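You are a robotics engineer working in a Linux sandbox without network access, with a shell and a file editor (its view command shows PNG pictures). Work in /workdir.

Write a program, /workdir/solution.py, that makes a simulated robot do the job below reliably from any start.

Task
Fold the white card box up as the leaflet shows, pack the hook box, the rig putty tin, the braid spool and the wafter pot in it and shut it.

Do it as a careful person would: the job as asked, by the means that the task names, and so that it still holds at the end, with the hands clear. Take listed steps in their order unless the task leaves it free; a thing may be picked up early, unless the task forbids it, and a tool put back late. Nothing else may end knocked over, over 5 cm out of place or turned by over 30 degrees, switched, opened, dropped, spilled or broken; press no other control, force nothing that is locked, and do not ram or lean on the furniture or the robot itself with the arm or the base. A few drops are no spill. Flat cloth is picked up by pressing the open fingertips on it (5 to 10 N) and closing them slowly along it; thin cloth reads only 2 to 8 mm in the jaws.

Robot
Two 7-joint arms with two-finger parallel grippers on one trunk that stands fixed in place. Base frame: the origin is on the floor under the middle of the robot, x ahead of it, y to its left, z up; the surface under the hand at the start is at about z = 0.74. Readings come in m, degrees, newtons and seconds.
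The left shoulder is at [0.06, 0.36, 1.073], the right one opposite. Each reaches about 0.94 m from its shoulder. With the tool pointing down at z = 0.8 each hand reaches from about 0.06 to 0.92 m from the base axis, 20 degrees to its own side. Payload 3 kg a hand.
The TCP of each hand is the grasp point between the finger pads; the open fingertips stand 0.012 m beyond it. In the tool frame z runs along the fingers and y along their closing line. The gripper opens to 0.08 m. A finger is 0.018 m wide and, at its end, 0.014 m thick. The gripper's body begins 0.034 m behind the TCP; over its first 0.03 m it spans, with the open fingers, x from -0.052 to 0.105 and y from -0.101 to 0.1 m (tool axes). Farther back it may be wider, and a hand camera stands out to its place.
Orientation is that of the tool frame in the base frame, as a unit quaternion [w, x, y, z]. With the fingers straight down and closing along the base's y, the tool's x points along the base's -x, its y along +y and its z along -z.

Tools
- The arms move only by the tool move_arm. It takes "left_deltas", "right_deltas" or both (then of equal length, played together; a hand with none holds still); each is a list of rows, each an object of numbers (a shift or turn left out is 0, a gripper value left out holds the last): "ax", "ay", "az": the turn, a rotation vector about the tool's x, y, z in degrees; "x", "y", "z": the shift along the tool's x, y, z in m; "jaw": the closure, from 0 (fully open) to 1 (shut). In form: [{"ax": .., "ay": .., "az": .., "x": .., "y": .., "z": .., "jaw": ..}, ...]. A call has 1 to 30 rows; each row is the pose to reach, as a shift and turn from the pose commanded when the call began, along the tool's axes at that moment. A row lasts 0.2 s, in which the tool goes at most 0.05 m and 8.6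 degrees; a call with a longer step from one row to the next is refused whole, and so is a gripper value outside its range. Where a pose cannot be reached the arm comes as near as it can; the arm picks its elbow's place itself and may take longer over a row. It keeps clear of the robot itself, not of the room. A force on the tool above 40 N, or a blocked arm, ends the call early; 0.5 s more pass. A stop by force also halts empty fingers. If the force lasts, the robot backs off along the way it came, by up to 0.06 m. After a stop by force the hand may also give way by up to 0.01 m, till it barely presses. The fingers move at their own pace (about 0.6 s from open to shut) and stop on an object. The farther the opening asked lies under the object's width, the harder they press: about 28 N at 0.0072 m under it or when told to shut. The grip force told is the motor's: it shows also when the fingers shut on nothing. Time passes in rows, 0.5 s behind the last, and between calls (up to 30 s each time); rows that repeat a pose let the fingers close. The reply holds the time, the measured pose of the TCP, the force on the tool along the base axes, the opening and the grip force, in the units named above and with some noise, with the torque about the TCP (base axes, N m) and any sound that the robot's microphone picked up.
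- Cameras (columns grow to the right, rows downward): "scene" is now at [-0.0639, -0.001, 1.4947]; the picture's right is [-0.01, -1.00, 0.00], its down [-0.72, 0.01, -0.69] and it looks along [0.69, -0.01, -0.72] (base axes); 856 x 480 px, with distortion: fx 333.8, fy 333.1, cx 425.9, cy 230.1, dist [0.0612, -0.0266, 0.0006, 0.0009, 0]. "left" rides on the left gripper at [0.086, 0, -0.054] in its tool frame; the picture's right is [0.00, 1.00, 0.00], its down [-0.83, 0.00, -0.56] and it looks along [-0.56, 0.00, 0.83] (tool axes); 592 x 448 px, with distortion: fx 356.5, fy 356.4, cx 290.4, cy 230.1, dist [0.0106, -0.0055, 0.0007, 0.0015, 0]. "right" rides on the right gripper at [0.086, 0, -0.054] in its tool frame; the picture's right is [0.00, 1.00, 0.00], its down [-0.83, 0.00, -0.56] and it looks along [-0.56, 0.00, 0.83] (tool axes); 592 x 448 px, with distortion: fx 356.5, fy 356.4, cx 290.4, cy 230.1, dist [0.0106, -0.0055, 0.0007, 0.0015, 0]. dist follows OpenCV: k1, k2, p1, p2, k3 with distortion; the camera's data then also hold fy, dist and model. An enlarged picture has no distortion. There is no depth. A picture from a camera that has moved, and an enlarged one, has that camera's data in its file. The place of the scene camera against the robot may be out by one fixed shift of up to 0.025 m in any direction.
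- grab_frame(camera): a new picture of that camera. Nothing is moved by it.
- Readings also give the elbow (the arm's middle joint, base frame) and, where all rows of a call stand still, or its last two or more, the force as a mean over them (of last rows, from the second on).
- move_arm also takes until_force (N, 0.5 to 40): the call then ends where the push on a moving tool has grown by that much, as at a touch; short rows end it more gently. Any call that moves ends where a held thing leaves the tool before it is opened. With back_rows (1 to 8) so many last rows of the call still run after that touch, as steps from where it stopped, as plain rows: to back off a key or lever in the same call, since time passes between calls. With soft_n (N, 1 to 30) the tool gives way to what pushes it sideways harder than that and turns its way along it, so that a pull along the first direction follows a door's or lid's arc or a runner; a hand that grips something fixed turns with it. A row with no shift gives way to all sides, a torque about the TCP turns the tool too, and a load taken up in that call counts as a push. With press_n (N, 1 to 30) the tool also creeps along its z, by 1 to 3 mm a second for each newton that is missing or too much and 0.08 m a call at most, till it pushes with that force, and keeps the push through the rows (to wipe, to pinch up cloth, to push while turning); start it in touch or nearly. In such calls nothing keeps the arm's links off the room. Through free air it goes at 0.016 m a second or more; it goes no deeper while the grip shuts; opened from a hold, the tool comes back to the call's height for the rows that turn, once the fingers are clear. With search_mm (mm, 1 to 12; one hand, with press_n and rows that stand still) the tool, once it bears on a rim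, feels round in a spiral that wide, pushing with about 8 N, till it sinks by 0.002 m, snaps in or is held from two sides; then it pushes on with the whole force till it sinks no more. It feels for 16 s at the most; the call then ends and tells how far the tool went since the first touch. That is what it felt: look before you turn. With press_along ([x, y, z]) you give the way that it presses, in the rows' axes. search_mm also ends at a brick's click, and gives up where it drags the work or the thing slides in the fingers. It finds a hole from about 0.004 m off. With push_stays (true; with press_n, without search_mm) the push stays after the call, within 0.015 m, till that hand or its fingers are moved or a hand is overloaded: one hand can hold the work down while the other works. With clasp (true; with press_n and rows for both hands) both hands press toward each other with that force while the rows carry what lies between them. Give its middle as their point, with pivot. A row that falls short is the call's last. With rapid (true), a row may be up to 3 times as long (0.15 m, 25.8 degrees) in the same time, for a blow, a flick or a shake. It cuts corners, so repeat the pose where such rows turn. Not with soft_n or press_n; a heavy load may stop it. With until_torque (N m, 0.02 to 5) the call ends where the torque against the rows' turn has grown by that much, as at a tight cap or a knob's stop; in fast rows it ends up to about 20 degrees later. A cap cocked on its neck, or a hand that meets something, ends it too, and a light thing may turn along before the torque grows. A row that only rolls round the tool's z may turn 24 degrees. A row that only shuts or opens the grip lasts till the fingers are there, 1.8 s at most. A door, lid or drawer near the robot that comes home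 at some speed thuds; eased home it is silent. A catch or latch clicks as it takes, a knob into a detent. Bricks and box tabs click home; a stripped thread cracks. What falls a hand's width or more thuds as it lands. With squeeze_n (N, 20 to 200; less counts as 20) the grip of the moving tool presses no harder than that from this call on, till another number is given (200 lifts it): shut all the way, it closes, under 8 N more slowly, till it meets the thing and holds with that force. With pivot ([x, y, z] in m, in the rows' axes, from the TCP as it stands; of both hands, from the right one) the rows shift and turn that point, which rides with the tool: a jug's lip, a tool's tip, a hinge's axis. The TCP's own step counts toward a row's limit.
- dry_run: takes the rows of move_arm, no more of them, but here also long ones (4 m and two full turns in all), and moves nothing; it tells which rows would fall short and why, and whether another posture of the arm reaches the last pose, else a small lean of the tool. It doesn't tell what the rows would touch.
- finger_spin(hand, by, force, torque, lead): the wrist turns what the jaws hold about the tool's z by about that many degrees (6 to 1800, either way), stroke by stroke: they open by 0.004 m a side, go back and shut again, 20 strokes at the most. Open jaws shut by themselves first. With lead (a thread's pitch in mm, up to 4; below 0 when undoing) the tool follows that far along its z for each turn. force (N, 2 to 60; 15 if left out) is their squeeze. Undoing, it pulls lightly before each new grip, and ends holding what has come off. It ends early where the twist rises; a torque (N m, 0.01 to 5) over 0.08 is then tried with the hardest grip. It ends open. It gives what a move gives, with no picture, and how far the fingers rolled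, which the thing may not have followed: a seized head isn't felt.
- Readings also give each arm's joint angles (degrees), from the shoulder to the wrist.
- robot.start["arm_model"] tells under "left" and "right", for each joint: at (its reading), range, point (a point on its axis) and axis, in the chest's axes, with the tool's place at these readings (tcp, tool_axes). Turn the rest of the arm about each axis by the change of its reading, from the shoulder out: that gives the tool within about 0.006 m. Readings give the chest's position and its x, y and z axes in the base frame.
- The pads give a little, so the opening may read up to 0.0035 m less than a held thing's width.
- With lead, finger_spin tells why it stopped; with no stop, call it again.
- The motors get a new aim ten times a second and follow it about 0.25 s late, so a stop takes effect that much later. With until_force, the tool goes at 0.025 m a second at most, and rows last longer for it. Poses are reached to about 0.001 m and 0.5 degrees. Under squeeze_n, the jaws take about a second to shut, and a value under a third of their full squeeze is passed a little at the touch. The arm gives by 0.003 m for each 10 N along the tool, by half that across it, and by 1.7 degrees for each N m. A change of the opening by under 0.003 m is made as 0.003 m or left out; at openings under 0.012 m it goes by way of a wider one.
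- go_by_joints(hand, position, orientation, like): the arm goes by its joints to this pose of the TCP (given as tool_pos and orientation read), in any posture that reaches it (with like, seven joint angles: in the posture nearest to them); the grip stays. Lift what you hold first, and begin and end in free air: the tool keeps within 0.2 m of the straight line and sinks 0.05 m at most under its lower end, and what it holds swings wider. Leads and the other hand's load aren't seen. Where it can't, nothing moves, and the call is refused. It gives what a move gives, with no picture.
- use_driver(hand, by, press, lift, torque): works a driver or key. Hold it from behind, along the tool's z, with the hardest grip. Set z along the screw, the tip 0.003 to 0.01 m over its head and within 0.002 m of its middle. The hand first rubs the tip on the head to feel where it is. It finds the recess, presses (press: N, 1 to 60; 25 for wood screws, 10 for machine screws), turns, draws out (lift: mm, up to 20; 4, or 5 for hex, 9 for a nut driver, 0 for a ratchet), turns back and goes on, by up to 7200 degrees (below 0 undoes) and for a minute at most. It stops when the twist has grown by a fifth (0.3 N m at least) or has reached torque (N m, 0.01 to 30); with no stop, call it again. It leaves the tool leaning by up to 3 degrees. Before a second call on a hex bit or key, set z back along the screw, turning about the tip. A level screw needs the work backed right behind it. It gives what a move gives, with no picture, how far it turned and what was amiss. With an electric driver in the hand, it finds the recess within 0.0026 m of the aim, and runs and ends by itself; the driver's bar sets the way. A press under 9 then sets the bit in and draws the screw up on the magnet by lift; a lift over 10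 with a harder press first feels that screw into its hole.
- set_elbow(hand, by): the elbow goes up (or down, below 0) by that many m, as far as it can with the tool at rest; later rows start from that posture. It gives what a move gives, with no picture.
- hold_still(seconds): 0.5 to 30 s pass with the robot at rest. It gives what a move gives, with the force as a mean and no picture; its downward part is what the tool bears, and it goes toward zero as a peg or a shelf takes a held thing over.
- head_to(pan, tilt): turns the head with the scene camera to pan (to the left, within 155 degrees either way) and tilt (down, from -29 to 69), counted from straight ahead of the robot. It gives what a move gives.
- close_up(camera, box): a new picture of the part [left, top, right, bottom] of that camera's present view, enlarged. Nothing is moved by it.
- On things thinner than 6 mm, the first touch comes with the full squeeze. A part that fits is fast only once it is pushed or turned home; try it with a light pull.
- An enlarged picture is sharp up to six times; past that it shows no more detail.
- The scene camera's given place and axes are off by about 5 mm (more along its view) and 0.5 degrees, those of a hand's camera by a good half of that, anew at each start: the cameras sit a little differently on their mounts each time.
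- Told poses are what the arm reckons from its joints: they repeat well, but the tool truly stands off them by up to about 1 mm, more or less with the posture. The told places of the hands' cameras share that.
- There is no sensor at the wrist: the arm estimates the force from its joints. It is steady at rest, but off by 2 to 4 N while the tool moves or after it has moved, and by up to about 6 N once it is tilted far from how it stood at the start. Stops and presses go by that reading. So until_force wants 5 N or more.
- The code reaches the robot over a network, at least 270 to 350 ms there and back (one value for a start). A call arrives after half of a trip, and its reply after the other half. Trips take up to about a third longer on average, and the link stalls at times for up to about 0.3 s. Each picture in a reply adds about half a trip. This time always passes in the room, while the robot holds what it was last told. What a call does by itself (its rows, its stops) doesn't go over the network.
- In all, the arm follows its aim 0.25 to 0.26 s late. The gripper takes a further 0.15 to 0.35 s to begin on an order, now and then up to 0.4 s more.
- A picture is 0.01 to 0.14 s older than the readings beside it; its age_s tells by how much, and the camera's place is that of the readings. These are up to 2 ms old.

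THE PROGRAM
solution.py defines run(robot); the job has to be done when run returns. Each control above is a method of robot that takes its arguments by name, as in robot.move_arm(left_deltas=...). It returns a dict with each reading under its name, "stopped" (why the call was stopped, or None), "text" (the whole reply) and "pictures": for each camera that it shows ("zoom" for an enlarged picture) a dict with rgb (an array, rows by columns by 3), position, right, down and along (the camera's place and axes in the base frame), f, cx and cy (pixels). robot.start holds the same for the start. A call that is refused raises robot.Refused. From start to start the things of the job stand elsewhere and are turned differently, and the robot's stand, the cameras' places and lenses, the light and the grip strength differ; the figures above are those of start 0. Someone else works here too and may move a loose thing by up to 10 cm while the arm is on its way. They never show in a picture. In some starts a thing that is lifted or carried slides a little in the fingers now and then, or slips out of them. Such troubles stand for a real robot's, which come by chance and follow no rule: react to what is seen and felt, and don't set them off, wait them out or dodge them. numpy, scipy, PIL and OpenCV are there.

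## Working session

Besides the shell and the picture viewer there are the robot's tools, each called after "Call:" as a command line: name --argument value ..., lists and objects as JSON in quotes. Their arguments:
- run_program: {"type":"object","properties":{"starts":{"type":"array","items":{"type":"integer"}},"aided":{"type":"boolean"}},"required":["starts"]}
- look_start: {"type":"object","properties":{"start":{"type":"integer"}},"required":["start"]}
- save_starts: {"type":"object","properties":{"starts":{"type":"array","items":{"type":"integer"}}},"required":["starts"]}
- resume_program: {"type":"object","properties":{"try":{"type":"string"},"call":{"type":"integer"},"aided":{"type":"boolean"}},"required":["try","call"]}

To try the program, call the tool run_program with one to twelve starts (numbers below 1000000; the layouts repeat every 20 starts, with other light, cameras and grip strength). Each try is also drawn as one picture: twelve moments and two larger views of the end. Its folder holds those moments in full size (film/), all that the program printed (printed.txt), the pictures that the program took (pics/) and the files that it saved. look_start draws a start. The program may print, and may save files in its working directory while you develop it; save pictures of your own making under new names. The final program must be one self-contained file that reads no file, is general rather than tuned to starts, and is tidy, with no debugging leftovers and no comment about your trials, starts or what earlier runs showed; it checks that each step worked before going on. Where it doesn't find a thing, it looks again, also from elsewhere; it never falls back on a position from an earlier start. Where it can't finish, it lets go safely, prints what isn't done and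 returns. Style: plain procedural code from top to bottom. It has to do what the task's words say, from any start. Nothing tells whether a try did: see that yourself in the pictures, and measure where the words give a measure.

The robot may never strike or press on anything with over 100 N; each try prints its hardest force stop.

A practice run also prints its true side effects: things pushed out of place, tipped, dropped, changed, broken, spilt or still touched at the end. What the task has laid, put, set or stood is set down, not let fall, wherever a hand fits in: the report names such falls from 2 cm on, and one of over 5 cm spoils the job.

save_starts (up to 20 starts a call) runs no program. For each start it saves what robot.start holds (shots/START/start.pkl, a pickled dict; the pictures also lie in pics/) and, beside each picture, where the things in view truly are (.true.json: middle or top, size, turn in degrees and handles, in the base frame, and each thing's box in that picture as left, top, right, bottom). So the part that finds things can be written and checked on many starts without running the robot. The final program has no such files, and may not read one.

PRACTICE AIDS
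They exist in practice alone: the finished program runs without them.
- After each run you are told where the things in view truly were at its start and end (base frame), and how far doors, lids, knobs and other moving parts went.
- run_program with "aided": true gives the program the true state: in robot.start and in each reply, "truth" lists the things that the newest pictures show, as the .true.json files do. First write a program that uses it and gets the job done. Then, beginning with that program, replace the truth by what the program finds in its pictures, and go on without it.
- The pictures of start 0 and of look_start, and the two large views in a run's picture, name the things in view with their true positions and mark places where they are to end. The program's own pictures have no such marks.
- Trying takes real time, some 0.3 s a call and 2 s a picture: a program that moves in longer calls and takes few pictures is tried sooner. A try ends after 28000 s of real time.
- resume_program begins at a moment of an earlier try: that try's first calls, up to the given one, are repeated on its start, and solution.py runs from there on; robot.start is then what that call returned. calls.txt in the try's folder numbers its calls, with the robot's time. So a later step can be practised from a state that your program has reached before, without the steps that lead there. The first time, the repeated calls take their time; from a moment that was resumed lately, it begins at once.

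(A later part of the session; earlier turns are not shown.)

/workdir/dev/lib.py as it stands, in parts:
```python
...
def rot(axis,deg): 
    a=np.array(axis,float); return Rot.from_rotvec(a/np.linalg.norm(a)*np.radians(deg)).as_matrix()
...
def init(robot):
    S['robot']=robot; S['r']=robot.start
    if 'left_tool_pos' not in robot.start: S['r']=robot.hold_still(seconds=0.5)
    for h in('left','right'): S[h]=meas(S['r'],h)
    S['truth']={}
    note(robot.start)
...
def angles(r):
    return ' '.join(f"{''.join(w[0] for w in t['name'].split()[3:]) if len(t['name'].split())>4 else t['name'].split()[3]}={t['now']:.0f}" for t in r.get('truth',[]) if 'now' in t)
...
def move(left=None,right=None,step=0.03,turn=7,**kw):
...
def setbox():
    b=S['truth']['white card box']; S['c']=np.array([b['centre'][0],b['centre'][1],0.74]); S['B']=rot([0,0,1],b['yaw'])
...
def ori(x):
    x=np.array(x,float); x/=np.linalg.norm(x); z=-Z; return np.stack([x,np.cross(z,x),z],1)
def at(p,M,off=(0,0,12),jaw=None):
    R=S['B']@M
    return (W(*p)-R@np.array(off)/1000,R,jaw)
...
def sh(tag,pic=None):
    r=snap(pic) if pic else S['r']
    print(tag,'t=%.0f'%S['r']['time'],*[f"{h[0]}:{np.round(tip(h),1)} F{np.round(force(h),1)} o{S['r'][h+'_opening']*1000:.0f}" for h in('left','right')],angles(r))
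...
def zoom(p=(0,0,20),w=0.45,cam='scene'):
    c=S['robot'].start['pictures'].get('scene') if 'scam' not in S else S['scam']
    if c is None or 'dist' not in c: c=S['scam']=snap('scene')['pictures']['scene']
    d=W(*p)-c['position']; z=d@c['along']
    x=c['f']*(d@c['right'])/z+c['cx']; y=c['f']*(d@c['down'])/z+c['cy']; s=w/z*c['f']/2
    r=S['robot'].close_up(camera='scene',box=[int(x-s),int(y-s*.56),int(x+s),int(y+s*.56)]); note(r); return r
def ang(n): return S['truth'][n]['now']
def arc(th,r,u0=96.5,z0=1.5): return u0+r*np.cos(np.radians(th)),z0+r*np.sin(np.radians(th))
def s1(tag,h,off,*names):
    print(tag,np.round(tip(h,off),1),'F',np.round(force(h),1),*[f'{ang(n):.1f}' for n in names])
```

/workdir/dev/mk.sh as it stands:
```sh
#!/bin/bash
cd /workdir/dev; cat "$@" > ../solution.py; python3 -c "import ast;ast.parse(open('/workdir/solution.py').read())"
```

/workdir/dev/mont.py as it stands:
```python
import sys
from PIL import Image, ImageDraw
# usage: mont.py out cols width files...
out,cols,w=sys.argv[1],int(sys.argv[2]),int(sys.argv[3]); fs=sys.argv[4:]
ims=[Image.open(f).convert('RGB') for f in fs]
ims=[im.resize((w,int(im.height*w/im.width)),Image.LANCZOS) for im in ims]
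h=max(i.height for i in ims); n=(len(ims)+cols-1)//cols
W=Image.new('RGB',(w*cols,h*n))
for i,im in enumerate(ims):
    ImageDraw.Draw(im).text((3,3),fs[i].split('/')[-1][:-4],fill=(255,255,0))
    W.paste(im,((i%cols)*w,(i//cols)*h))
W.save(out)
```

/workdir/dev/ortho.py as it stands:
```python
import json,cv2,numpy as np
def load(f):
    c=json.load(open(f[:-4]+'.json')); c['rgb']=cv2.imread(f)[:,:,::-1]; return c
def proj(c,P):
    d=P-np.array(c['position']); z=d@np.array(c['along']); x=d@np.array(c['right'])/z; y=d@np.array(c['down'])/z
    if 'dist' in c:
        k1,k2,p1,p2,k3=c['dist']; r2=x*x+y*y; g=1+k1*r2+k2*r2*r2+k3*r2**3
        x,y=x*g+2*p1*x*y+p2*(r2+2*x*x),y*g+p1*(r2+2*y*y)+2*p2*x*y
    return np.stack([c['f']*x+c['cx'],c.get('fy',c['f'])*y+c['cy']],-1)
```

Call:
run_program --starts '[0]' --aided true

```text
start 0: the program ran to its end; ended at 62 s after 42 calls; force stops 1, the hardest at 56 N; side effects: dp box lid is still touched; picture: runs/012_start0/film.png
truly, at the start (base frame, m): white card box middle [0.614, 0.031, 0.741], turned 167.0 degrees; hook box middle [0.766, -0.426, 0.749], turned 150.0 degrees; white card box inside top [0.614, 0.029, 0.743], turned 167.0 degrees; rig putty tin middle [0.815, -0.316, 0.749], turned 7.0 degrees; braid spool middle [0.492, 0.287, 0.749], turned -140.0 degrees; wafter pot middle [0.818, 0.241, 0.753], turned 23.0 degrees; white card box right front ear middle [0.521, 0.173, 0.741], turned to -0.0 degrees (shut 90.0, open 0.0); white card box right side middle [0.494, 0.059, 0.741], turned to 0.0 degrees (shut 90.0, open 0.0); white card box wall top middle [0.648, 0.175, 0.741], turned to -0.0 degrees (shut 90.0, open 0.0); white card box front wall middle [0.641, 0.146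, 0.741], turned to -0.0 degrees (shut 90.0, open 0.0); white card box inner wall middle [0.655, 0.204, 0.741], turned to -0.0 degrees (shut 90.0, open 0.0); white card box left lid wing middle [0.67, -0.223, 0.741], turned to 0.0 degrees (shut 90.0, open 0.0); white card box lid middle [0.561, -0.194, 0.741], turned to 0.0 degrees (shut 90.0, open 0.0); white card box lid flap middle [0.536, -0.3, 0.741], turned to 0.0 degrees (shut 90.0, open 0.0); white card box left back ear middle [0.707, -0.112, 0.741], turned to 0.0 degrees (shut 90.0, open 0.0); white card box back wall middle [0.587, -0.084, 0.741], turned to -0.0 degrees (shut 90.0, open 0.0)
truly, at the end (base frame, m): white card box middle [0.621, 0.032, 0.742], turned 167.0 degrees; hook box middle [0.766, -0.426, 0.749], turned 150.0 degrees; white card box inside top [0.62, 0.031, 0.743], turned 167.0 degrees; braid spool middle [0.492, 0.287, 0.749], turned -140.0 degrees; wafter pot middle [0.818, 0.241, 0.753], turned 23.0 degrees; white card box lid middle [0.569, -0.193, 0.741], turned to 0.0 degrees (shut 90.0, open 0.0); white card box right lid wing middle [0.458, -0.171, 0.742], turned to 0.8 degrees (shut 90.0, open 0.0); white card box lid flap middle [0.545, -0.299, 0.741], turned to 0.0 degrees (shut 90.0, open 0.0); white card box back wall middle [0.594, -0.083, 0.741], turned to -0.0 degrees (shut 90.0, open 0.0); white card box right back ear middle [0.474, -0.055, 0.742], turned to 0.0 degrees (shut 90.0, open 0.0); white card box left back ear middle [0.714, -0.11, 0.742], turned to 0.0 degrees (shut 90.0, open 0.0); white card box right side middle [0.501, 0.06, 0.742], turned to 0.1 degrees (shut 90.0, open 0.0); white card box left side middle [0.741, 0.005, 0.742], turned to 0.0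 degrees (shut 90.0, open 0.0); white card box front wall middle [0.647, 0.148, 0.742], turned to 0.0 degrees (shut 90.0, open 0.0); white card box right front ear middle [0.527, 0.174, 0.742], turned to 0.0 degrees (shut 90.0, open 0.0); white card box left front ear middle [0.767, 0.119, 0.742], turned to 0.0 degrees (shut 90.0, open 0.0)
truly, parts that move: white card box right front ear turns from 90 (shut) to 0 (open) degrees: -0 at the start, -0 to -0 on the way, 0 at the end; white card box right side turns from 90 (shut) to 0 (open) degrees: 0 at the start, 0 to 15.4 on the way, 0.1 at the end; white card box wall top turns from 90 (shut) to 0 (open) degrees: -0 at the start, -0 to -0 on the way, -0 at the end; white card box front wall turns from 90 (shut) to 0 (open) degrees: -0 at the start, -0 to -0 on the way, 0 at the end; white card box inner wall turns from 90 (shut) to 0 (open) degrees: -0 at the start, -0 to -0 on the way, -0 at the end; white card box left lid wing turns from 90 (shut) to 0 (open) degrees: 0 at the start, 0 to 0.1 on the way, 0.1 at the end; white card box lid turns from 90 (shut) to 0 (open) degrees: 0 at the start, 0 to 0.1 on the way, 0 at the end; white card box lid flap turns from 90 (shut) to 0 (open) degrees: 0 at the start, 0 to 0 on the way, 0 at the end
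hold t=8 l:[175.7   0.2  60.6] F[0.6 0.9 0.3] o0 r:[-31.9  -1.1   7.3] F[ 6.9  7.3 26.5] o0 ls=0 rs=0 bw=0 fw=0 rbe=0 lbe=0 lfe=0 rfe=0 wt=-0 iw=-0
down [155.5   0.5   0.4] F [-0.6  0.5 -0.6] 0.0
in 144 [146.4  -0.1   0.3] F [ 6.1 -0.6  2.2] -0.0
press [146.3  -0.1   0.2] F [ 7.3 -0.1  8.6] -0.0
3 [146.3  -0.1   1.8] F [ 4.1 -0.5 -0.7] 2.0
6 [146.3  -0.    5. ] F [ 4.3 -1.  -1.2] 5.4
9 [145.7  -0.1   7.1] F [ 4.1 -0.9 -1.9] 7.8
12 [145.2  -0.1   9.3] F [ 7.1 -0.2 -1.9] 10.0
16 [144.5   0.1  12.1] F [ 6.1 -0.5 -2.2] 13.2
20 [143.8   0.   15.7] F [ 5.1 -0.9 -1.4] 15.4
rel [161.2   0.3  21.6] F [-1.   0.3  0.1] 0.1
STOP stopped in row 2 (right hand): the force on the tool passed its limit at 56 N (the reading
hold t=39 l:[150.1 239.4  61.1] F[0.2 1.1 0.5] o0 r:[-28.2 240.6   7.3] F[ 9.5  5.9 27.2] o0 lid=0 rlw=0 llw=0 lf=0 bw=-0 rbe=0 lbe=0 rs=0 ls=0 fw=0
down [143.7 240.6   0. ] F [-0.3  1.2  0.3] 0.0
in 129 [131.2 240.7   0.8] F [ 7.5 -0.8  2.9] -0.0
3 [131.1 240.8   1.9] F [ 6.4  0.9 -1.6] 1.4
6 [131.1 240.7   3.2] F [ 6.1  0.8 -2.3] 3.5
9 [130.5 240.8   5.6] F [ 6.2  1.2 -3.1] 6.6
12 [130.5 240.8   7.4] F [ 6.7  1.6 -3.5] 8.6
16 [129.7 240.7  10.8] F [ 6.6  2.5 -4.5] 13.0
20 [128.5 240.4  13.7] F [ 7.2  2.2 -4.5] 16.3
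rel [149.5 240.3  19. ] F [-0.2  1.2 -1.2] 0.8
 t=62 l:[163.  239.7  41.2] F[-0.   1.  -1.3] o0 r:[-31.  240.1   7.2] F[ 3.8  1.1 27.6] o0 lid=0 rlw=1 llw=0 lf=0 bw=-0 rbe=0 lbe=0 rs=0 ls=0 fw=0
```

```bash
cd /workdir/dev; cat > e10.py <<'E'
def run(robot):
    init(robot); setbox()
    MR=rot(V,-30)@ori(U); o2=(-8.6,0,12)
    move(left=[at((175,0,60),ori(-V),jaw=1)],right=[at((-40,0,60),MR,o2,jaw=1)])
    move(right=[at((-40,0,8),MR,o2)])
    move(right=[at((-40,0,-7),MR,o2)]*2,step=0.003); sh('hold')
    zoom((100,0,10),0.3)
    M=ori(-V); off=(0,-13.3*M[0,1],12); n='right side'; h='left'; v=0;zb=-0.3
    move(left=[at((162,v,30),M,off)]*3)
    move(left=[at((156,v,zb),M,off)]*3,step=0.01)
    move(left=[at((141,v,zb),M,off)]*2,step=0.003); s1('in',h,off,n)
    for th in(6,12,18,24,30,36,42,48):
        u,z=arc(th,53); u+=141-149.5+th*0.05; z+=-1.5+zb
        move(left=[at((u,v,z),M,off)],step=0.002); s1(th,h,off,n)
        if th>8 and ang(n)<3: return
    zoom((100,0,10),0.3)
    move(left=[at((u-3,v,z-3),M,off),at((160,v,z-30),M,off)],step=0.003); s1('rel',h,off,n)
    move(right=[at((-40,0,30),MR,o2)]); sh('')
    MR=rot(U,-15)@ori(V)
    move(right=[at((0,85,30),MR)],left=[at((160,-55,8),M,off)])
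    move(right=[at((0,85,10),MR)]);move(right=[at((0,85,-3),MR)]*2,step=0.003); sh('hold')
    M=ori(U); off=o2; v=-55
    move(left=[at((175,v,8),M,off)])
    move(left=[at((135,v,12),M,off),at((120,v,28),M,off)],step=0.004); s1('',h,off,n)
    for u in(105,94,86,78,70,60):
        move(left=[at((u,v,32),M,off)],step=0.005); s1(u,'left',off,n)
        move(left=[at((u+34,v,28),M,off)],step=0.005); s1('  rel','left',off,n)
    sh('')
    robot.hold_still(seconds=10); print(angles(zoom((100,0,10),0.3)))
    robot.hold_still(seconds=30); print(angles(zoom((100,0,10),0.3)))
E
./mk.sh lib.py e10.py
```

```text
(no output)
```

Call:
run_program --starts '[0]' --aided true

```text
start 0: the program ran to its end; ended at 117 s after 39 calls; force stops 0; side effects: dp box back is still touched; picture: runs/013_start0/film.png
truly, at the start (base frame, m): white card box middle [0.614, 0.031, 0.741], turned 167.0 degrees; hook box middle [0.766, -0.426, 0.749], turned 150.0 degrees; white card box inside top [0.614, 0.029, 0.743], turned 167.0 degrees; rig putty tin middle [0.815, -0.316, 0.749], turned 7.0 degrees; braid spool middle [0.492, 0.287, 0.749], turned -140.0 degrees; wafter pot middle [0.818, 0.241, 0.753], turned 23.0 degrees; white card box right front ear middle [0.521, 0.173, 0.741], turned to -0.0 degrees (shut 90.0, open 0.0); white card box right side middle [0.494, 0.059, 0.741], turned to 0.0 degrees (shut 90.0, open 0.0); white card box wall top middle [0.648, 0.175, 0.741], turned to -0.0 degrees (shut 90.0, open 0.0); white card box front wall middle [0.641, 0.146, 0.741], turned to -0.0 degrees (shut 90.0, open 0.0); white card box inner wall middle [0.655, 0.204, 0.741], turned to -0.0 degrees (shut 90.0, open 0.0); white card box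 left lid wing middle [0.67, -0.223, 0.741], turned to 0.0 degrees (shut 90.0, open 0.0); white card box lid middle [0.561, -0.194, 0.741], turned to 0.0 degrees (shut 90.0, open 0.0); white card box lid flap middle [0.536, -0.3, 0.741], turned to 0.0 degrees (shut 90.0, open 0.0); white card box left back ear middle [0.707, -0.112, 0.741], turned to 0.0 degrees (shut 90.0, open 0.0); white card box back wall middle [0.587, -0.084, 0.741], turned to -0.0 degrees (shut 90.0, open 0.0)
truly, at the end (base frame, m): white card box middle [0.629, 0.027, 0.741], turned 163.0 degrees; hook box middle [0.766, -0.426, 0.749], turned 150.0 degrees; white card box inside top [0.628, 0.026, 0.743], turned 163.0 degrees; braid spool middle [0.492, 0.287, 0.749], turned -140.0 degrees; wafter pot middle [0.818, 0.241, 0.753], turned 23.0 degrees; white card box back wall middle [0.594, -0.086, 0.741], turned to 0.0 degrees (shut 90.0, open 0.0); white card box right side middle [0.514, 0.063, 0.753], turned to 24.6 degrees (shut 90.0, open 0.0); white card box right front ear middle [0.549, 0.176, 0.753], turned to -0.0 degrees (shut 90.0, open 0.0); white card box right back ear middle [0.479, -0.049, 0.753], turned to 0.9 degrees (shut 90.0, open 0.0); white card box left back ear middle [0.711, -0.121, 0.742], turned to 1.2 degrees (shut 90.0, open 0.0); white card box lid middle [0.56, -0.193, 0.741], turned to -0.0 degrees (shut 90.0, open 0.0); white card box front wall middle [0.664, 0.14, 0.742], turned to 0.1 degrees (shut 90.0, open 0.0); white card box left side middle [0.746, -0.009, 0.742], turned to 0.0 degrees (shut 90.0, open 0.0); white card box wall top middle [0.673, 0.169, 0.742], turned to -0.0 degrees (shut 90.0, open 0.0); white card box right lid wing middle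 [0.451, -0.163, 0.742], turned to 0.0 degrees (shut 90.0, open 0.0); white card box inner wall middle [0.682, 0.197, 0.742], turned to -0.0 degrees (shut 90.0, open 0.0)
truly, parts that move: white card box right front ear turns from 90 (shut) to 0 (open) degrees: -0 at the start, -0 to -0 on the way, -0 at the end; white card box right side turns from 90 (shut) to 0 (open) degrees: 0 at the start, 0 to 54.1 on the way, 24.6 at the end; white card box wall top turns from 90 (shut) to 0 (open) degrees: -0 at the start, -0 to -0 on the way, -0 at the end; white card box front wall turns from 90 (shut) to 0 (open) degrees: -0 at the start, -0 to 0.1 on the way, 0.1 at the end; white card box inner wall turns from 90 (shut) to 0 (open) degrees: -0 at the start, -0 to -0 on the way, -0 at the end; white card box left lid wing turns from 90 (shut) to 0 (open) degrees: 0 at the start, 0 to 0 on the way, 0 at the end; white card box lid turns from 90 (shut) to 0 (open) degrees: 0 at the start, 0 to 0 on the way, -0 at the end; white card box lid flap turns from 90 (shut) to 0 (open) degrees: 0 at the start, 0 to 0 on the way, 0 at the end
hold t=7 l:[176.    0.5  60.7] F[0.7 0.8 0.2] o0 r:[-33.8  -0.5   7.4] F[ 5.   4.1 18.1] o0 ls=0 rs=0 bw=0 fw=0 lbe=0 lfe=0 rbe=0 rfe=0 wt=-0 iw=-0
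in [144.8   0.4  -0. ] F [9.7 1.1 2.8] -0.0
6 [144.6   0.2   3.1] F [ 8.5  0.3 -0.8] 3.6
12 [143.9   0.3   8.4] F [ 6.9  0.7 -1.9] 9.2
18 [143.1   0.3  13.3] F [ 6.4  0.4 -3.5] 14.8
24 [141.4   0.3  19. ] F [ 6.5  1.3 -2.6] 20.7
30 [139.    0.3  24.4] F [ 8.   1.5 -2. ] 27.0
36 [136.6   0.5  29.4] F [ 7.9  0.2 -1.2] 33.2
42 [133.1   0.4  34.3] F [ 6.5  0.3 -0.8] 39.6
48 [128.8   0.6  38.5] F [ 6.6 -0.3  0.9] 45.9
rel [160.2   0.5   9.8] F [-0.3  0.5 -0.4] 21.4
 t=31 l:[173.1   0.3   9.7] F[-0.2  0.6 -0.5] o0 r:[-32.8   0.5  33.8] F[-0.5 -0.5 -0.9] o0 rs=21 ls=0 rbe=0 bw=0 rfe=0 fw=0 lbe=0 lfe=0 wt=-0 iw=-0
hold t=38 l:[174.  -55.1   7.9] F[-0.2  1.1  0.2] o0 r:[-0.  85.   5.4] F[ 4.7  4.5 18.1] o0 bw=0 rs=21 rfe=0 rbe=0 lbe=0 lid=-0 ls=0 rlw=0 llw=0 fw=0
 [123.5 -57.3  27.7] F [ 8.3 -5.1  2.8] 42.5
105 [107.6 -57.3  33.4] F [10.  -5.5  6.8] 54.1
  rel [139.6 -54.3  28.3] F [-0.   1.9 -0.7] 24.6
94 [ 94.5 -55.3  32.2] F [0.9 0.9 0.4] 24.6
  rel [128.3 -55.1  28.6] F [-0.1  1.3 -0.5] 24.6
86 [ 86.1 -55.   31.8] F [ 0.7  1.2 -0.9] 24.6
  rel [120.5 -55.3  28.4] F [-0.5  1.   0.3] 24.6
78 [ 78.4 -55.3  31.6] F [-0.1  1.  -0.5] 24.6
  rel [112.3 -54.7  27.8] F [ 0.4  0.7 -0.2] 24.6
70 [ 70.8 -54.7  32.1] F [0.7 0.6 0.2] 24.6
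  rel [103.8 -54.9  28.1] F [-1.   1.3  0.8] 24.6
60 [ 60.1 -55.2  31.7] F [ 0.   0.7 -0.5] 24.6
  rel [ 93.7 -54.6  28.4] F [-0.4  1.1 -0.1] 24.6
 t=74 l:[102.3 -54.6  28.4] F[-0.4  1.1 -0.1] o0 r:[-3.3 85.   5.3] F[-2.7  3.  14.4] o0 bw=0 rs=25 rfe=-0 rbe=1 lbe=1 lid=-0 fw=0 ls=0 wt=-0 rlw=0
bw=0 rs=25 rfe=-0 rbe=1 lbe=1 lid=-0 fw=0 ls=0 wt=-0 rlw=0
bw=0 rs=25 rfe=-0 rbe=1 lbe=1 lid=-0 fw=0 ls=0 wt=-0 rlw=0
```

```bash
cd /workdir; cat > /tmp/a.py <<'E'
import sys; sys.path.insert(0,'/workdir/dev')
from ortho import *
s=260
Y,X=np.meshgrid(np.arange(0.75,-0.8,-1/s),np.arange(1.1,0.25,-1/s))
P=np.stack([X,Y,np.full(X.shape,0.74)],-1)
ims=[]
for k in range(20):
    c=load(f'shots/{k}/pics/000_scene.png'); uv=proj(c,P).astype(np.float32)
    im=cv2.remap(c['rgb'],uv[...,0],uv[...,1],cv2.INTER_LINEAR)[:,:,::-1].copy()
    for x in (0.4,0.6,0.8):
        for y in np.arange(-0.6,0.7,0.2): cv2.drawMarker(im,(int((0.75-y)*s),int((1.1-x)*s)),(0,0,255) if abs(y)>0.01 else (255,0,0),0,5)
    cv2.putText(im,str(k),(3,14),0,0.5,(0,255,255)); ims.append(im)
cv2.imwrite('/tmp/m.png',np.vstack([np.hstack(ims[i*4:i*4+4]) for i in range(5)]))
E
python3 /tmp/a.py
```

```text
(no output)
```

View /tmp/m.png

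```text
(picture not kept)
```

```bash
cd /workdir/dev; cat > lib.py <<'E'
import numpy as np, cv2
from scipy.spatial.transform import Rotation as Rot
np.set_printoptions(precision=1,suppress=True,linewidth=160)
S={}
U,V,Z=np.eye(3)
def q2R(q): return Rot.from_quat([q[1],q[2],q[3],q[0]]).as_matrix()
def rot(axis,deg):
    a=np.array(axis,float); return Rot.from_rotvec(a/np.linalg.norm(a)*np.radians(deg)).as_matrix()
def meas(r,h): return np.array(r[h+'_tool_pos']),q2R(r[h+'_orientation'])
def init(robot):
    S['robot']=robot; S['r']=robot.hold_still(seconds=0.5)
    for h in('left','right'): S[h]=meas(S['r'],h)
    S['truth']={}; S['scam']=snap('scene')['pictures']['scene']; S['now']={}
    locate()
def note(r):
    if 'truth' in r:
        S['now']={t['name'].replace('white card box ',''):t for t in r['truth']}; S['truth'].update(S['now'])
def short(n): return ''.join(w[0] for w in n.split()) if ' ' in n else n
def angles(): return ' '.join(f"{short(n)}={t['now']:.1f}" for n,t in sorted(S['now'].items()) if 'now' in t and abs(t['now'])>0.4)
def ang(n): return S['truth'][n]['now']
def dense(start,way,step=0.03,turn=7):
    out=[];p0,R0=start
    for w in way:
        p,R=np.array(w[0],float),w[1]; j=w[2] if len(w)>2 else None
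        rv=Rot.from_matrix(R0.T@R).as_rotvec()
        n=max(1,int(np.ceil(max(np.linalg.norm(p-p0)/step,np.degrees(np.linalg.norm(rv))/turn)-1e-6)))
        for k in range(1,n+1): out.append((p0+(p-p0)*k/n,R0@Rot.from_rotvec(rv*k/n).as_matrix(),j))
        p0,R0=p,R
    return out
def rows(h,seq):
    p0,R0=S[h]; out=[]
    for p,R,j in seq:
        d=R0.T@(p-p0); a=np.degrees(Rot.from_matrix(R0.T@R).as_rotvec())
        row=dict(x=float(d[0]),y=float(d[1]),z=float(d[2]),ax=float(a[0]),ay=float(a[1]),az=float(a[2]))
        if j is not None: row['jaw']=float(j)
        out.append(row)
    return out
def H(h): return S.get('hands',{}).get(h,h)
def move(F=None,L=None,step=30,turn=8,**kw):
    seqs={H(h):dense(S[H(h)],w,step/1000,turn) for h,w in(('F',F),('L',L)) if w}
    n=max(len(s) for s in seqs.values())
    for s in seqs.values(): s+= [s[-1]]*(n-len(s))
    for i in range(0,n,30):
        r=S['robot'].move_arm(**{h+'_deltas':rows(h,s[i:i+30]) for h,s in seqs.items()},**kw)
        S['r']=r; note(r)
        for h,s in seqs.items():
            S[h]=s[i:i+30][-1][:2]
            if r['stopped']: S[h]=meas(r,h)
        t=r['text'].split('time:')[0].strip()
        if t: print('TEXT',t[:260])
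        for l in r['text'].split('\n'):
            if 'sound' in l or 'heard' in l: print('SOUND',l)
        if r['stopped']: break
    return r
def go(h,way,**kw): return move(**{h:way},**kw)
def snap(cam):
    r=S['robot'].grab_frame(camera=H(cam)); note(r); return r
def W(p): return S['c']+S['B']@np.array(p,float)/1000
def inbox(p): return S['B'].T@(np.array(p)-S['c'])*1000
def ori(x,lean=None,deg=0):
    x=np.array(x,float); x/=np.linalg.norm(x); M=np.stack([x,np.cross(-Z,x),-Z],1)
    return rot(np.cross(Z,lean),deg)@M if deg else M
def at(p,M,off=(0,0,12),jaw=None):
    R=S['B']@M; return (W(p)-R@np.array(off)/1000,R@np.diag([1,np.linalg.det(S['B']),1]),jaw)
def tip(h,off=(0,0,12)):
    p,R=meas(S['r'],H(h)); return inbox(p+R@np.diag([1,np.linalg.det(S['B']),1])@np.array(off)/1000)
def force(h): return S['B'].T@np.array(S['r'][H(h)+'_wrist_force'])
def sh(tag):
    print(tag,'t=%.0f'%S['r']['time'],*[f"{h}:{tip(h)} {force(h)} o{S['r'][H(h)+'_opening']*1000:.0f}" for h in'FL'],angles())
def s1(tag,h,off=(0,0,12)): print(tag,tip(h,off),'F',force(h),angles())
def zoom(p=(0,40,20),w=0.5):
    c=S['scam']; d=W(p)-c['position']; z=d@c['along']
    x=c['f']*(d@c['right'])/z+c['cx']; y=c['f']*(d@c['down'])/z+c['cy']; s=w/z*c['f']/2
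    r=S['robot'].close_up(camera='scene',box=[int(x-s),int(y-s*.56),int(x+s),int(y+s*.56)]); note(r); return r
def setframe(c,v):
    v=np.array([v[0],v[1],0]); v/=np.linalg.norm(v); u=np.cross(v,Z); u*=-np.sign(u[0])
    S['c']=np.array([c[0],c[1],0.74]); S['B']=np.stack([u,v,Z],1)
    S['hands']=dict(F='left',L='right') if v[1]<0 else dict(F='right',L='left')
def locate():
    T=S['now'] or S['truth']; b=S['truth']['white card box']; a=np.radians(b['yaw'])
    P=[(0,0)]; Q=[b['centre'][:2]]
    for n,p in(('left side',(-96.5,0)),('right side',(96.5,0)),('front wall',(0,-91.5)),('back wall',(0,91.5))):
        if n in T: P.append(p); Q.append(T[n]['pivot'][:2])
    if 'back wall' in T and T['back wall']['now']<2:
        for n,p in(('lid',(0,144.6)),('lid flap',(0,317.5))):
            if n in T: P.append(p); Q.append(T[n]['pivot'][:2])
    P=np.array(P)/1000; Q=np.array(Q); p=P-P.mean(0); q=Q-Q.mean(0)
    a=np.arctan2((p[:,0]*q[:,1]-p[:,1]*q[:,0]).sum()+0.004*np.sin(a),(p*q).sum()+0.004*np.cos(a))
    R=rot(Z,np.degrees(a))[:2,:2]; c=Q.mean(0)-R@P.mean(0)
    if 'c' in S: print('moved',inbox([*c,0.74])[:2],'yaw %.1f'%np.degrees(np.arcsin(S['B'][:2,0]@R[:,1])))
    setframe(c,R[:,1])
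def cs(d): return np.cos(np.radians(d)),np.sin(np.radians(d))
def yaw_of(R): return np.degrees(np.arctan2(-R[1,0],-R[0,0]))
def travel(F=None,L=None,z=110):
    """up, across (turning the way the wrist allows), down to the pose"""
    ways={}
    for h,w in(('F',F),('L',L)):
        if not w: continue
        p0,R0=S[H(h)]; p1,R1=w[:2]; lo=-270 if H(h)=='left' else -90
        y0,y1=[(yaw_of(R)-lo-(30 if lo==-270 else -30))%360 for R in(R0,R1)]
        top=0.752+z/1000; a=np.array([*p0[:2],max(p0[2],top)]); b=np.array([*p1[:2],max(p1[2],top)])
        mid=rot(Z,yaw_of(R0)+(y1-y0)/2)@np.diag([-1.,1,-1])
        ways[h]=[[(a,R0)],[((a+b)/2,mid,w[2]),(b,R1,w[2])] if abs(y1-y0)>100 else [(b,R1,w[2])],[w]]
    for k in range(3): move(**{h:w[k] for h,w in ways.items()},step=40)
def drag(x,y):
    M=ori(U); pf,pl=np.array([0,-40,0]),np.array([0,240,0])
    travel(F=at(pf+10*Z,M,jaw=1),L=at(pl+10*Z,M,jaw=1))
    move(F=[at(pf-1*Z,M)],L=[at(pl-1*Z,M)],step=4)
    c0,v0=S['c'].copy(),S['B'][:,1].copy(); c1=np.array([x,y*-np.sign(v0[1]),0.74]); v1=V*np.sign(v0[1])
    f,l=[],[]
    for t in np.linspace(0,1,21)[1:]:
        setframe(c0+(c1-c0)*t,v0+(v1-v0)*t); f.append(at(pf-1*Z,M)); l.append(at(pl-1*Z,M))
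    move(F=f,L=l); move(F=[at(pf+30*Z,M)],L=[at(pl+30*Z,M)])
def hold(h,p,cam,jaw=0,depth=9,z=110):
    M=ori(cam); p=np.array([p[0],p[1],3.])
    travel(**{h:at(p+8*Z,M,jaw=jaw)},z=z); go(h,[at(p-depth*Z,M)],step=4)
def outer(e,cam):
    M=ori(cam); return M,np.array([0,-13.3*np.sign(M[:,1]@e),12])
def crack(h,hp,e,L,cam,top=45,pre=8,verbose=False):
    M,off=outer(e,cam); hp=np.array([hp[0],hp[1],0.]); zb=-0.3
    travel(**{h:at(hp+e*(L+7)+8*Z,M,off,1)})
    go(h,[at(hp+e*(L+6)+zb*Z,M,off),at(hp+e*(L-pre)+zb*Z,M,off)],step=3); s1(' in',h,off)
    way=[]
    for th in np.arange(3,top+1,3):
        c,s=cs(th); way.append(at(hp+e*(L*c-pre+th*0.05)+(L*s+zb)*Z,M,off))
    for w in ([way] if not verbose else [way[i:i+3] for i in range(0,len(way),3)]):
        go(h,w,step=2); s1(' top',h,off)
    go(h,[at(hp+e*(L*c-pre)+(L*s-6)*Z,M,off),at(hp+e*(L+10)+8*Z,M,off)],step=3); s1(' rel',h,off)
def bend_pt(hp,e,L,th,d=7):
    c,s=cs(th); hp=np.array([hp[0],hp[1],1.5])
    if th<90: return hp+e*(L*c+1.5*s)+Z*max(L*s-1.5*c-d,0.5)
    return hp+e*((L-d)*c+1.5*s)+Z*((L-d)*s-1.5*c)
def bend(h,hp,e,L,cam,a,b):
    M,off=outer(e,cam)
    go(h,[at(bend_pt(hp,e,L,th),M,off) for th in np.linspace(a,b,int(abs(b-a)/5)+2)],step=5); s1(' bend %.0f'%b,h,off)
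E
cat > e11.py <<'E'
def run(robot):
    init(robot)
    drag(0.49,0.06); zoom(); locate()
    hold('L',(-20,30),-U); sh('hold')
    crack('F',(96.5,-30),U,53,-V,verbose=True); sh('')
    go('L',[at((-20,30,20),ori(-U))]); zoom(); locate()
    hold('L',(-35,75),-U,z=20); sh('hold')
    M,off=outer(U,-V); hp=(96.5,-65)
    go('F',[at((160,-65,8),M,off)]); a=15
    for b in(70,90,105,120,130,140):
        bend('F',hp,U,53,-V,a,b); a=b-55; bend('F',hp,U,53,-V,b,a)
    zoom(); locate(); sh('')
E
./mk.sh lib.py e11.py
```

```text
(no output)
```

Call:
run_program --starts '[0]' --aided true

```text
start 0: the program ran to its end; ended at 97 s after 43 calls; force stops 1, the hardest at 40 N; side effects: none; picture: runs/014_start0/film.png
truly, at the start (base frame, m): white card box middle [0.614, 0.031, 0.741], turned 167.0 degrees; hook box middle [0.766, -0.426, 0.749], turned 150.0 degrees; white card box inside top [0.614, 0.029, 0.743], turned 167.0 degrees; rig putty tin middle [0.815, -0.316, 0.749], turned 7.0 degrees; braid spool middle [0.492, 0.287, 0.749], turned -140.0 degrees; wafter pot middle [0.818, 0.241, 0.753], turned 23.0 degrees; white card box right front ear middle [0.521, 0.173, 0.741], turned to -0.0 degrees (shut 90.0, open 0.0); white card box right side middle [0.494, 0.059, 0.741], turned to 0.0 degrees (shut 90.0, open 0.0); white card box wall top middle [0.648, 0.175, 0.741], turned to -0.0 degrees (shut 90.0, open 0.0); white card box front wall middle [0.641, 0.146, 0.741], turned to -0.0 degrees (shut 90.0, open 0.0); white card box inner wall middle [0.655, 0.204, 0.741], turned to -0.0 degrees (shut 90.0, open 0.0); white card box left lid wing middle [0.67, -0.223, 0.741], turned to 0.0 degrees (shut 90.0, open 0.0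); white card box lid middle [0.561, -0.194, 0.741], turned to 0.0 degrees (shut 90.0, open 0.0); white card box lid flap middle [0.536, -0.3, 0.741], turned to 0.0 degrees (shut 90.0, open 0.0); white card box left back ear middle [0.707, -0.112, 0.741], turned to 0.0 degrees (shut 90.0, open 0.0); white card box back wall middle [0.587, -0.084, 0.741], turned to -0.0 degrees (shut 90.0, open 0.0)
truly, at the end (base frame, m): white card box middle [0.521, 0.056, 0.742], turned 176.0 degrees; hook box middle [0.766, -0.426, 0.749], turned 150.0 degrees; white card box inside top [0.52, 0.054, 0.743], turned 176.0 degrees; rig putty tin middle [0.815, -0.316, 0.749], turned 7.0 degrees; braid spool middle [0.491, 0.292, 0.749], turned -146.0 degrees; wafter pot middle [0.818, 0.241, 0.753], turned 23.0 degrees; white card box right front ear middle [0.407, 0.183, 0.742], turned to 0.0 degrees (shut 90.0, open 0.0); white card box right side middle [0.398, 0.065, 0.742], turned to 0.0 degrees (shut 90.0, open 0.0); white card box back wall middle [0.511, -0.062, 0.742], turned to -0.0 degrees (shut 90.0, open 0.0); white card box front wall middle [0.53, 0.174, 0.742], turned to -0.0 degrees (shut 90.0, open 0.0); white card box wall top middle [0.532, 0.204, 0.742], turned to 0.0 degrees (shut 90.0, open 0.0); white card box left back ear middle [0.634, -0.071, 0.742], turned to 0.0 degrees (shut 90.0, open 0.0); white card box lid middle [0.503, -0.175, 0.741], turned to 0.0 degrees (shut 90.0, open 0.0); white card box inner wall middle [0.534, 0.233, 0.742], turned to 0.0 degrees (shut 90.0, open 0.0); white card box right back ear middle [0.389, -0.052, 0.742], turned to 0.0 degrees (shut 90.0, open 0.0); white card box left side middle [0.643, 0.046, 0.742], turned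 to 0.0 degrees (shut 90.0, open 0.0)
truly, parts that move: white card box right front ear turns from 90 (shut) to 0 (open) degrees: -0 at the start, -0 to -0 on the way, 0 at the end; white card box right side turns from 90 (shut) to 0 (open) degrees: 0 at the start, 0 to 0 on the way, 0 at the end; white card box wall top turns from 90 (shut) to 0 (open) degrees: -0 at the start, -0 to -0 on the way, 0 at the end; white card box front wall turns from 90 (shut) to 0 (open) degrees: -0 at the start, -0 to -0 on the way, -0 at the end; white card box inner wall turns from 90 (shut) to 0 (open) degrees: -0 at the start, -0 to -0 on the way, 0 at the end; white card box left lid wing turns from 90 (shut) to 0 (open) degrees: 0 at the start, 0 to 0 on the way, 0 at the end; white card box lid turns from 90 (shut) to 0 (open) degrees: 0 at the start, 0 to 0 on the way, 0 at the end; white card box lid flap turns from 90 (shut) to 0 (open) degrees: 0 at the start, 0 to 0 on the way, 0 at the end
moved [-22.3   2. ] yaw 3.6
hold t=22 F:[ 27.4 -44.3  21.7] [ -2.2  -3.8 -18.7] o0 L:[-17.   58.4  99.4] [ 1.3  4.1 18.5] o80 
 in [145.3 -29.8  -1.5] F [12.7  1.2  3.5] 
 top [140.4 -30.    7.3] F [0.2 0.7 0. ] 
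 top [139.1 -29.3  15.3] F [0.7 0.6 0. ] 
 top [135.9 -29.4  23.5] F [ 0.7  1.  -0.3] 
 top [131.9 -29.6  30. ] F [ 1.7  0.9 -0.1] 
 top [126.8 -30.   36.8] F [ 0.5  0.9 -0.9] 
 rel [158.5 -29.8   7. ] F [-0.3  1.2 -0.8] 
 t=45 F:[171.8 -29.7   7. ] [-0.3  1.2 -0.8] o0 L:[-14.4  56.7  99.5] [-0.7  0.9 -1.3] o80 
moved [-8.4  1.6] yaw 0.9
hold t=51 F:[180.4 -28.5   7.2] [ 0.   1.  -0.9] o0 L:[ -8.6 106.9  98.4] [-0.9  1.   0.3] o80 
 bend 70 [114.6 -65.   42.9] F [ 0.8  1.4 -0.2] 
 bend 15 [146.8 -64.6   6.5] F [0.4 1.2 0.1] 
 bend 90 [ 96.9 -64.7  46.9] F [0.2 1.4 0.2] 
 bend 35 [139.4 -64.4  23.4] F [ 0.1  1.  -0.3] 
 bend 105 [ 85.1 -65.   46. ] F [-0.6  0.5 -0.1] 
 bend 50 [130.5 -64.4  34.1] F [0.3 0.9 0.6] 
 bend 120 [ 73.6 -65.3  41.5] F [ 0.9 -0.2 -0.7] 
 bend 65 [119.  -64.8  41. ] F [-0.1  1.2  1.5] 
 bend 130 [ 67.4 -65.2  37.1] F [0.1 1.  0.8] 
 bend 75 [110.3 -64.5  44.8] F [ 0.1  0.8 -0.6] 
 bend 140 [ 61.1 -64.4  31.2] F [0.4 0.9 0.6] 
 bend 85 [101.1 -64.4  46.8] F [ 1.  -0.3  0.1] 
moved [0. 0.] yaw -0.0
 t=97 F:[114.4 -64.3  46.8] [ 1.  -0.3  0.1] o0 L:[ -8.6 107.1  98.5] [-1.2  0.5  0. ] o80
```

```bash
cd /workdir; d=$(ls -d runs/* | tail -1); head -5 $d/printed.txt | cut -c1-300; head -24 $d/calls.txt | cut -c1-200; python3 dev/mont.py /tmp/m.png 3 520 $d/film/0[1-6]*
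```

```text
moved [-22.3   2. ] yaw 3.6
hold t=22 F:[ 27.4 -44.3  21.7] [ -2.2  -3.8 -18.7] o0 L:[-17.   58.4  99.4] [ 1.3  4.1 18.5] o80 
 in [145.3 -29.8  -1.5] F [12.7  1.2  3.5] 
 top [140.4 -30.    7.3] F [0.2 0.7 0. ] 
 top [139.1 -29.3  15.3] F [0.7 0.6 0. ] 
1 1.2 s hold_still
2 1.5 s grab_frame
3 2.7 s move_arm
4 4.7 s move_arm
5 6.1 s move_arm
6 7.5 s move_arm
7 12.3 s move_arm
8 13.5 s move_arm
9 13.9 s close_up
10 15.2 s move_arm
11 20.3 s move_arm
12 21.3 s move_arm
13 22.5 s move_arm
14 23.5 s move_arm
15 24.8 s move_arm
16 27.8 s move_arm
17 30.2 s move_arm
18 32.3 s move_arm
19 34.3 s move_arm
20 36.3 s move_arm
21 38.4 s move_arm
22 40.4 s move_arm
23 44.6 s move_arm
24 45.6 s move_arm
```

View /tmp/m.png

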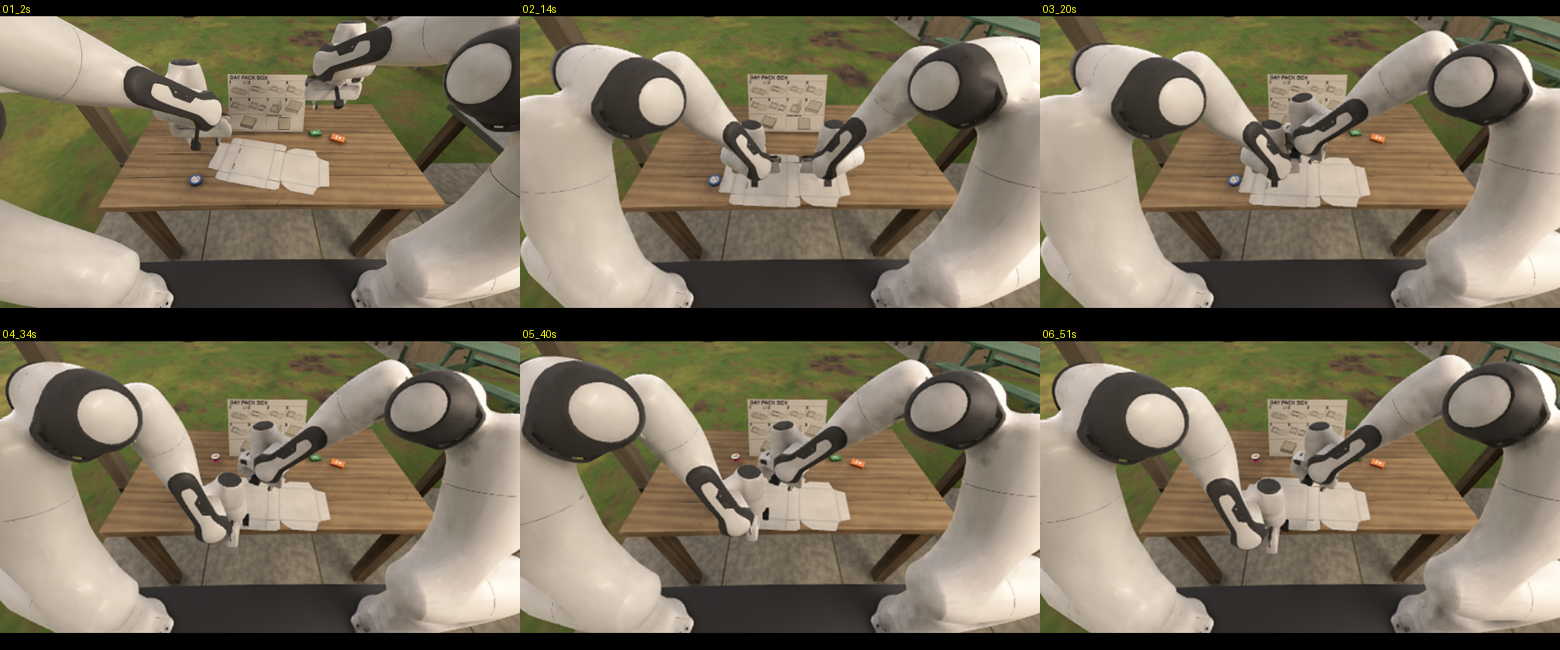

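```bash
cd /workdir/dev; python3 - <<'E'
s=open('lib.py').read()
a=s.index("            if r['stopped']: S[h]=meas(r,h)"); b=s.index("        if r['stopped']: break")
s=s[:a]+"""            if r['stopped'] or np.linalg.norm(meas(r,h)[0]-S[h][0])>0.02:
                print('RESYNC',h,(meas(r,h)[0]-S[h][0])*1000); S[h]=meas(r,h)
        for l in r['text'].split('\\n'):
            if not l.startswith(('time','left_','right_','left joints','right joints','chest','head')): print('TEXT',l[:300])
"""+s[b:]
s+='''
def park(*hs):
    w={h:(np.array([0.5,0.42 if H(h)=='left' else -0.42,0.92]),rot(Z,-60 if H(h)=='left' else 60)@np.diag([-1.,1,-1]),1) for h in hs}
    travel(**w)
'''
open('lib.py','w').write(s)
E
cat > e11.py <<'E'
def run(robot):
    init(robot)
    drag(0.49,0.04); park('F','L'); zoom(); locate()
    hold('L',(-20,30),-U); sh('hold')
    crack('F',(96.5,-30),U,53,-V,verbose=True); sh('')
    go('L',[at((-20,30,20),ori(-U))]); zoom(); locate()
    hold('L',(-35,75),-U,z=20); sh('hold')
    M,off=outer(U,-V); hp=(96.5,-65)
    go('F',[at((160,-65,8),M,off)]); a=15
    for b in(70,90,105,120,130,140):
        bend('F',hp,U,53,-V,a,b); a=b-55; bend('F',hp,U,53,-V,b,a)
    zoom(); locate(); sh('')
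E
./mk.sh lib.py e11.py
```

```text
(no output)
```

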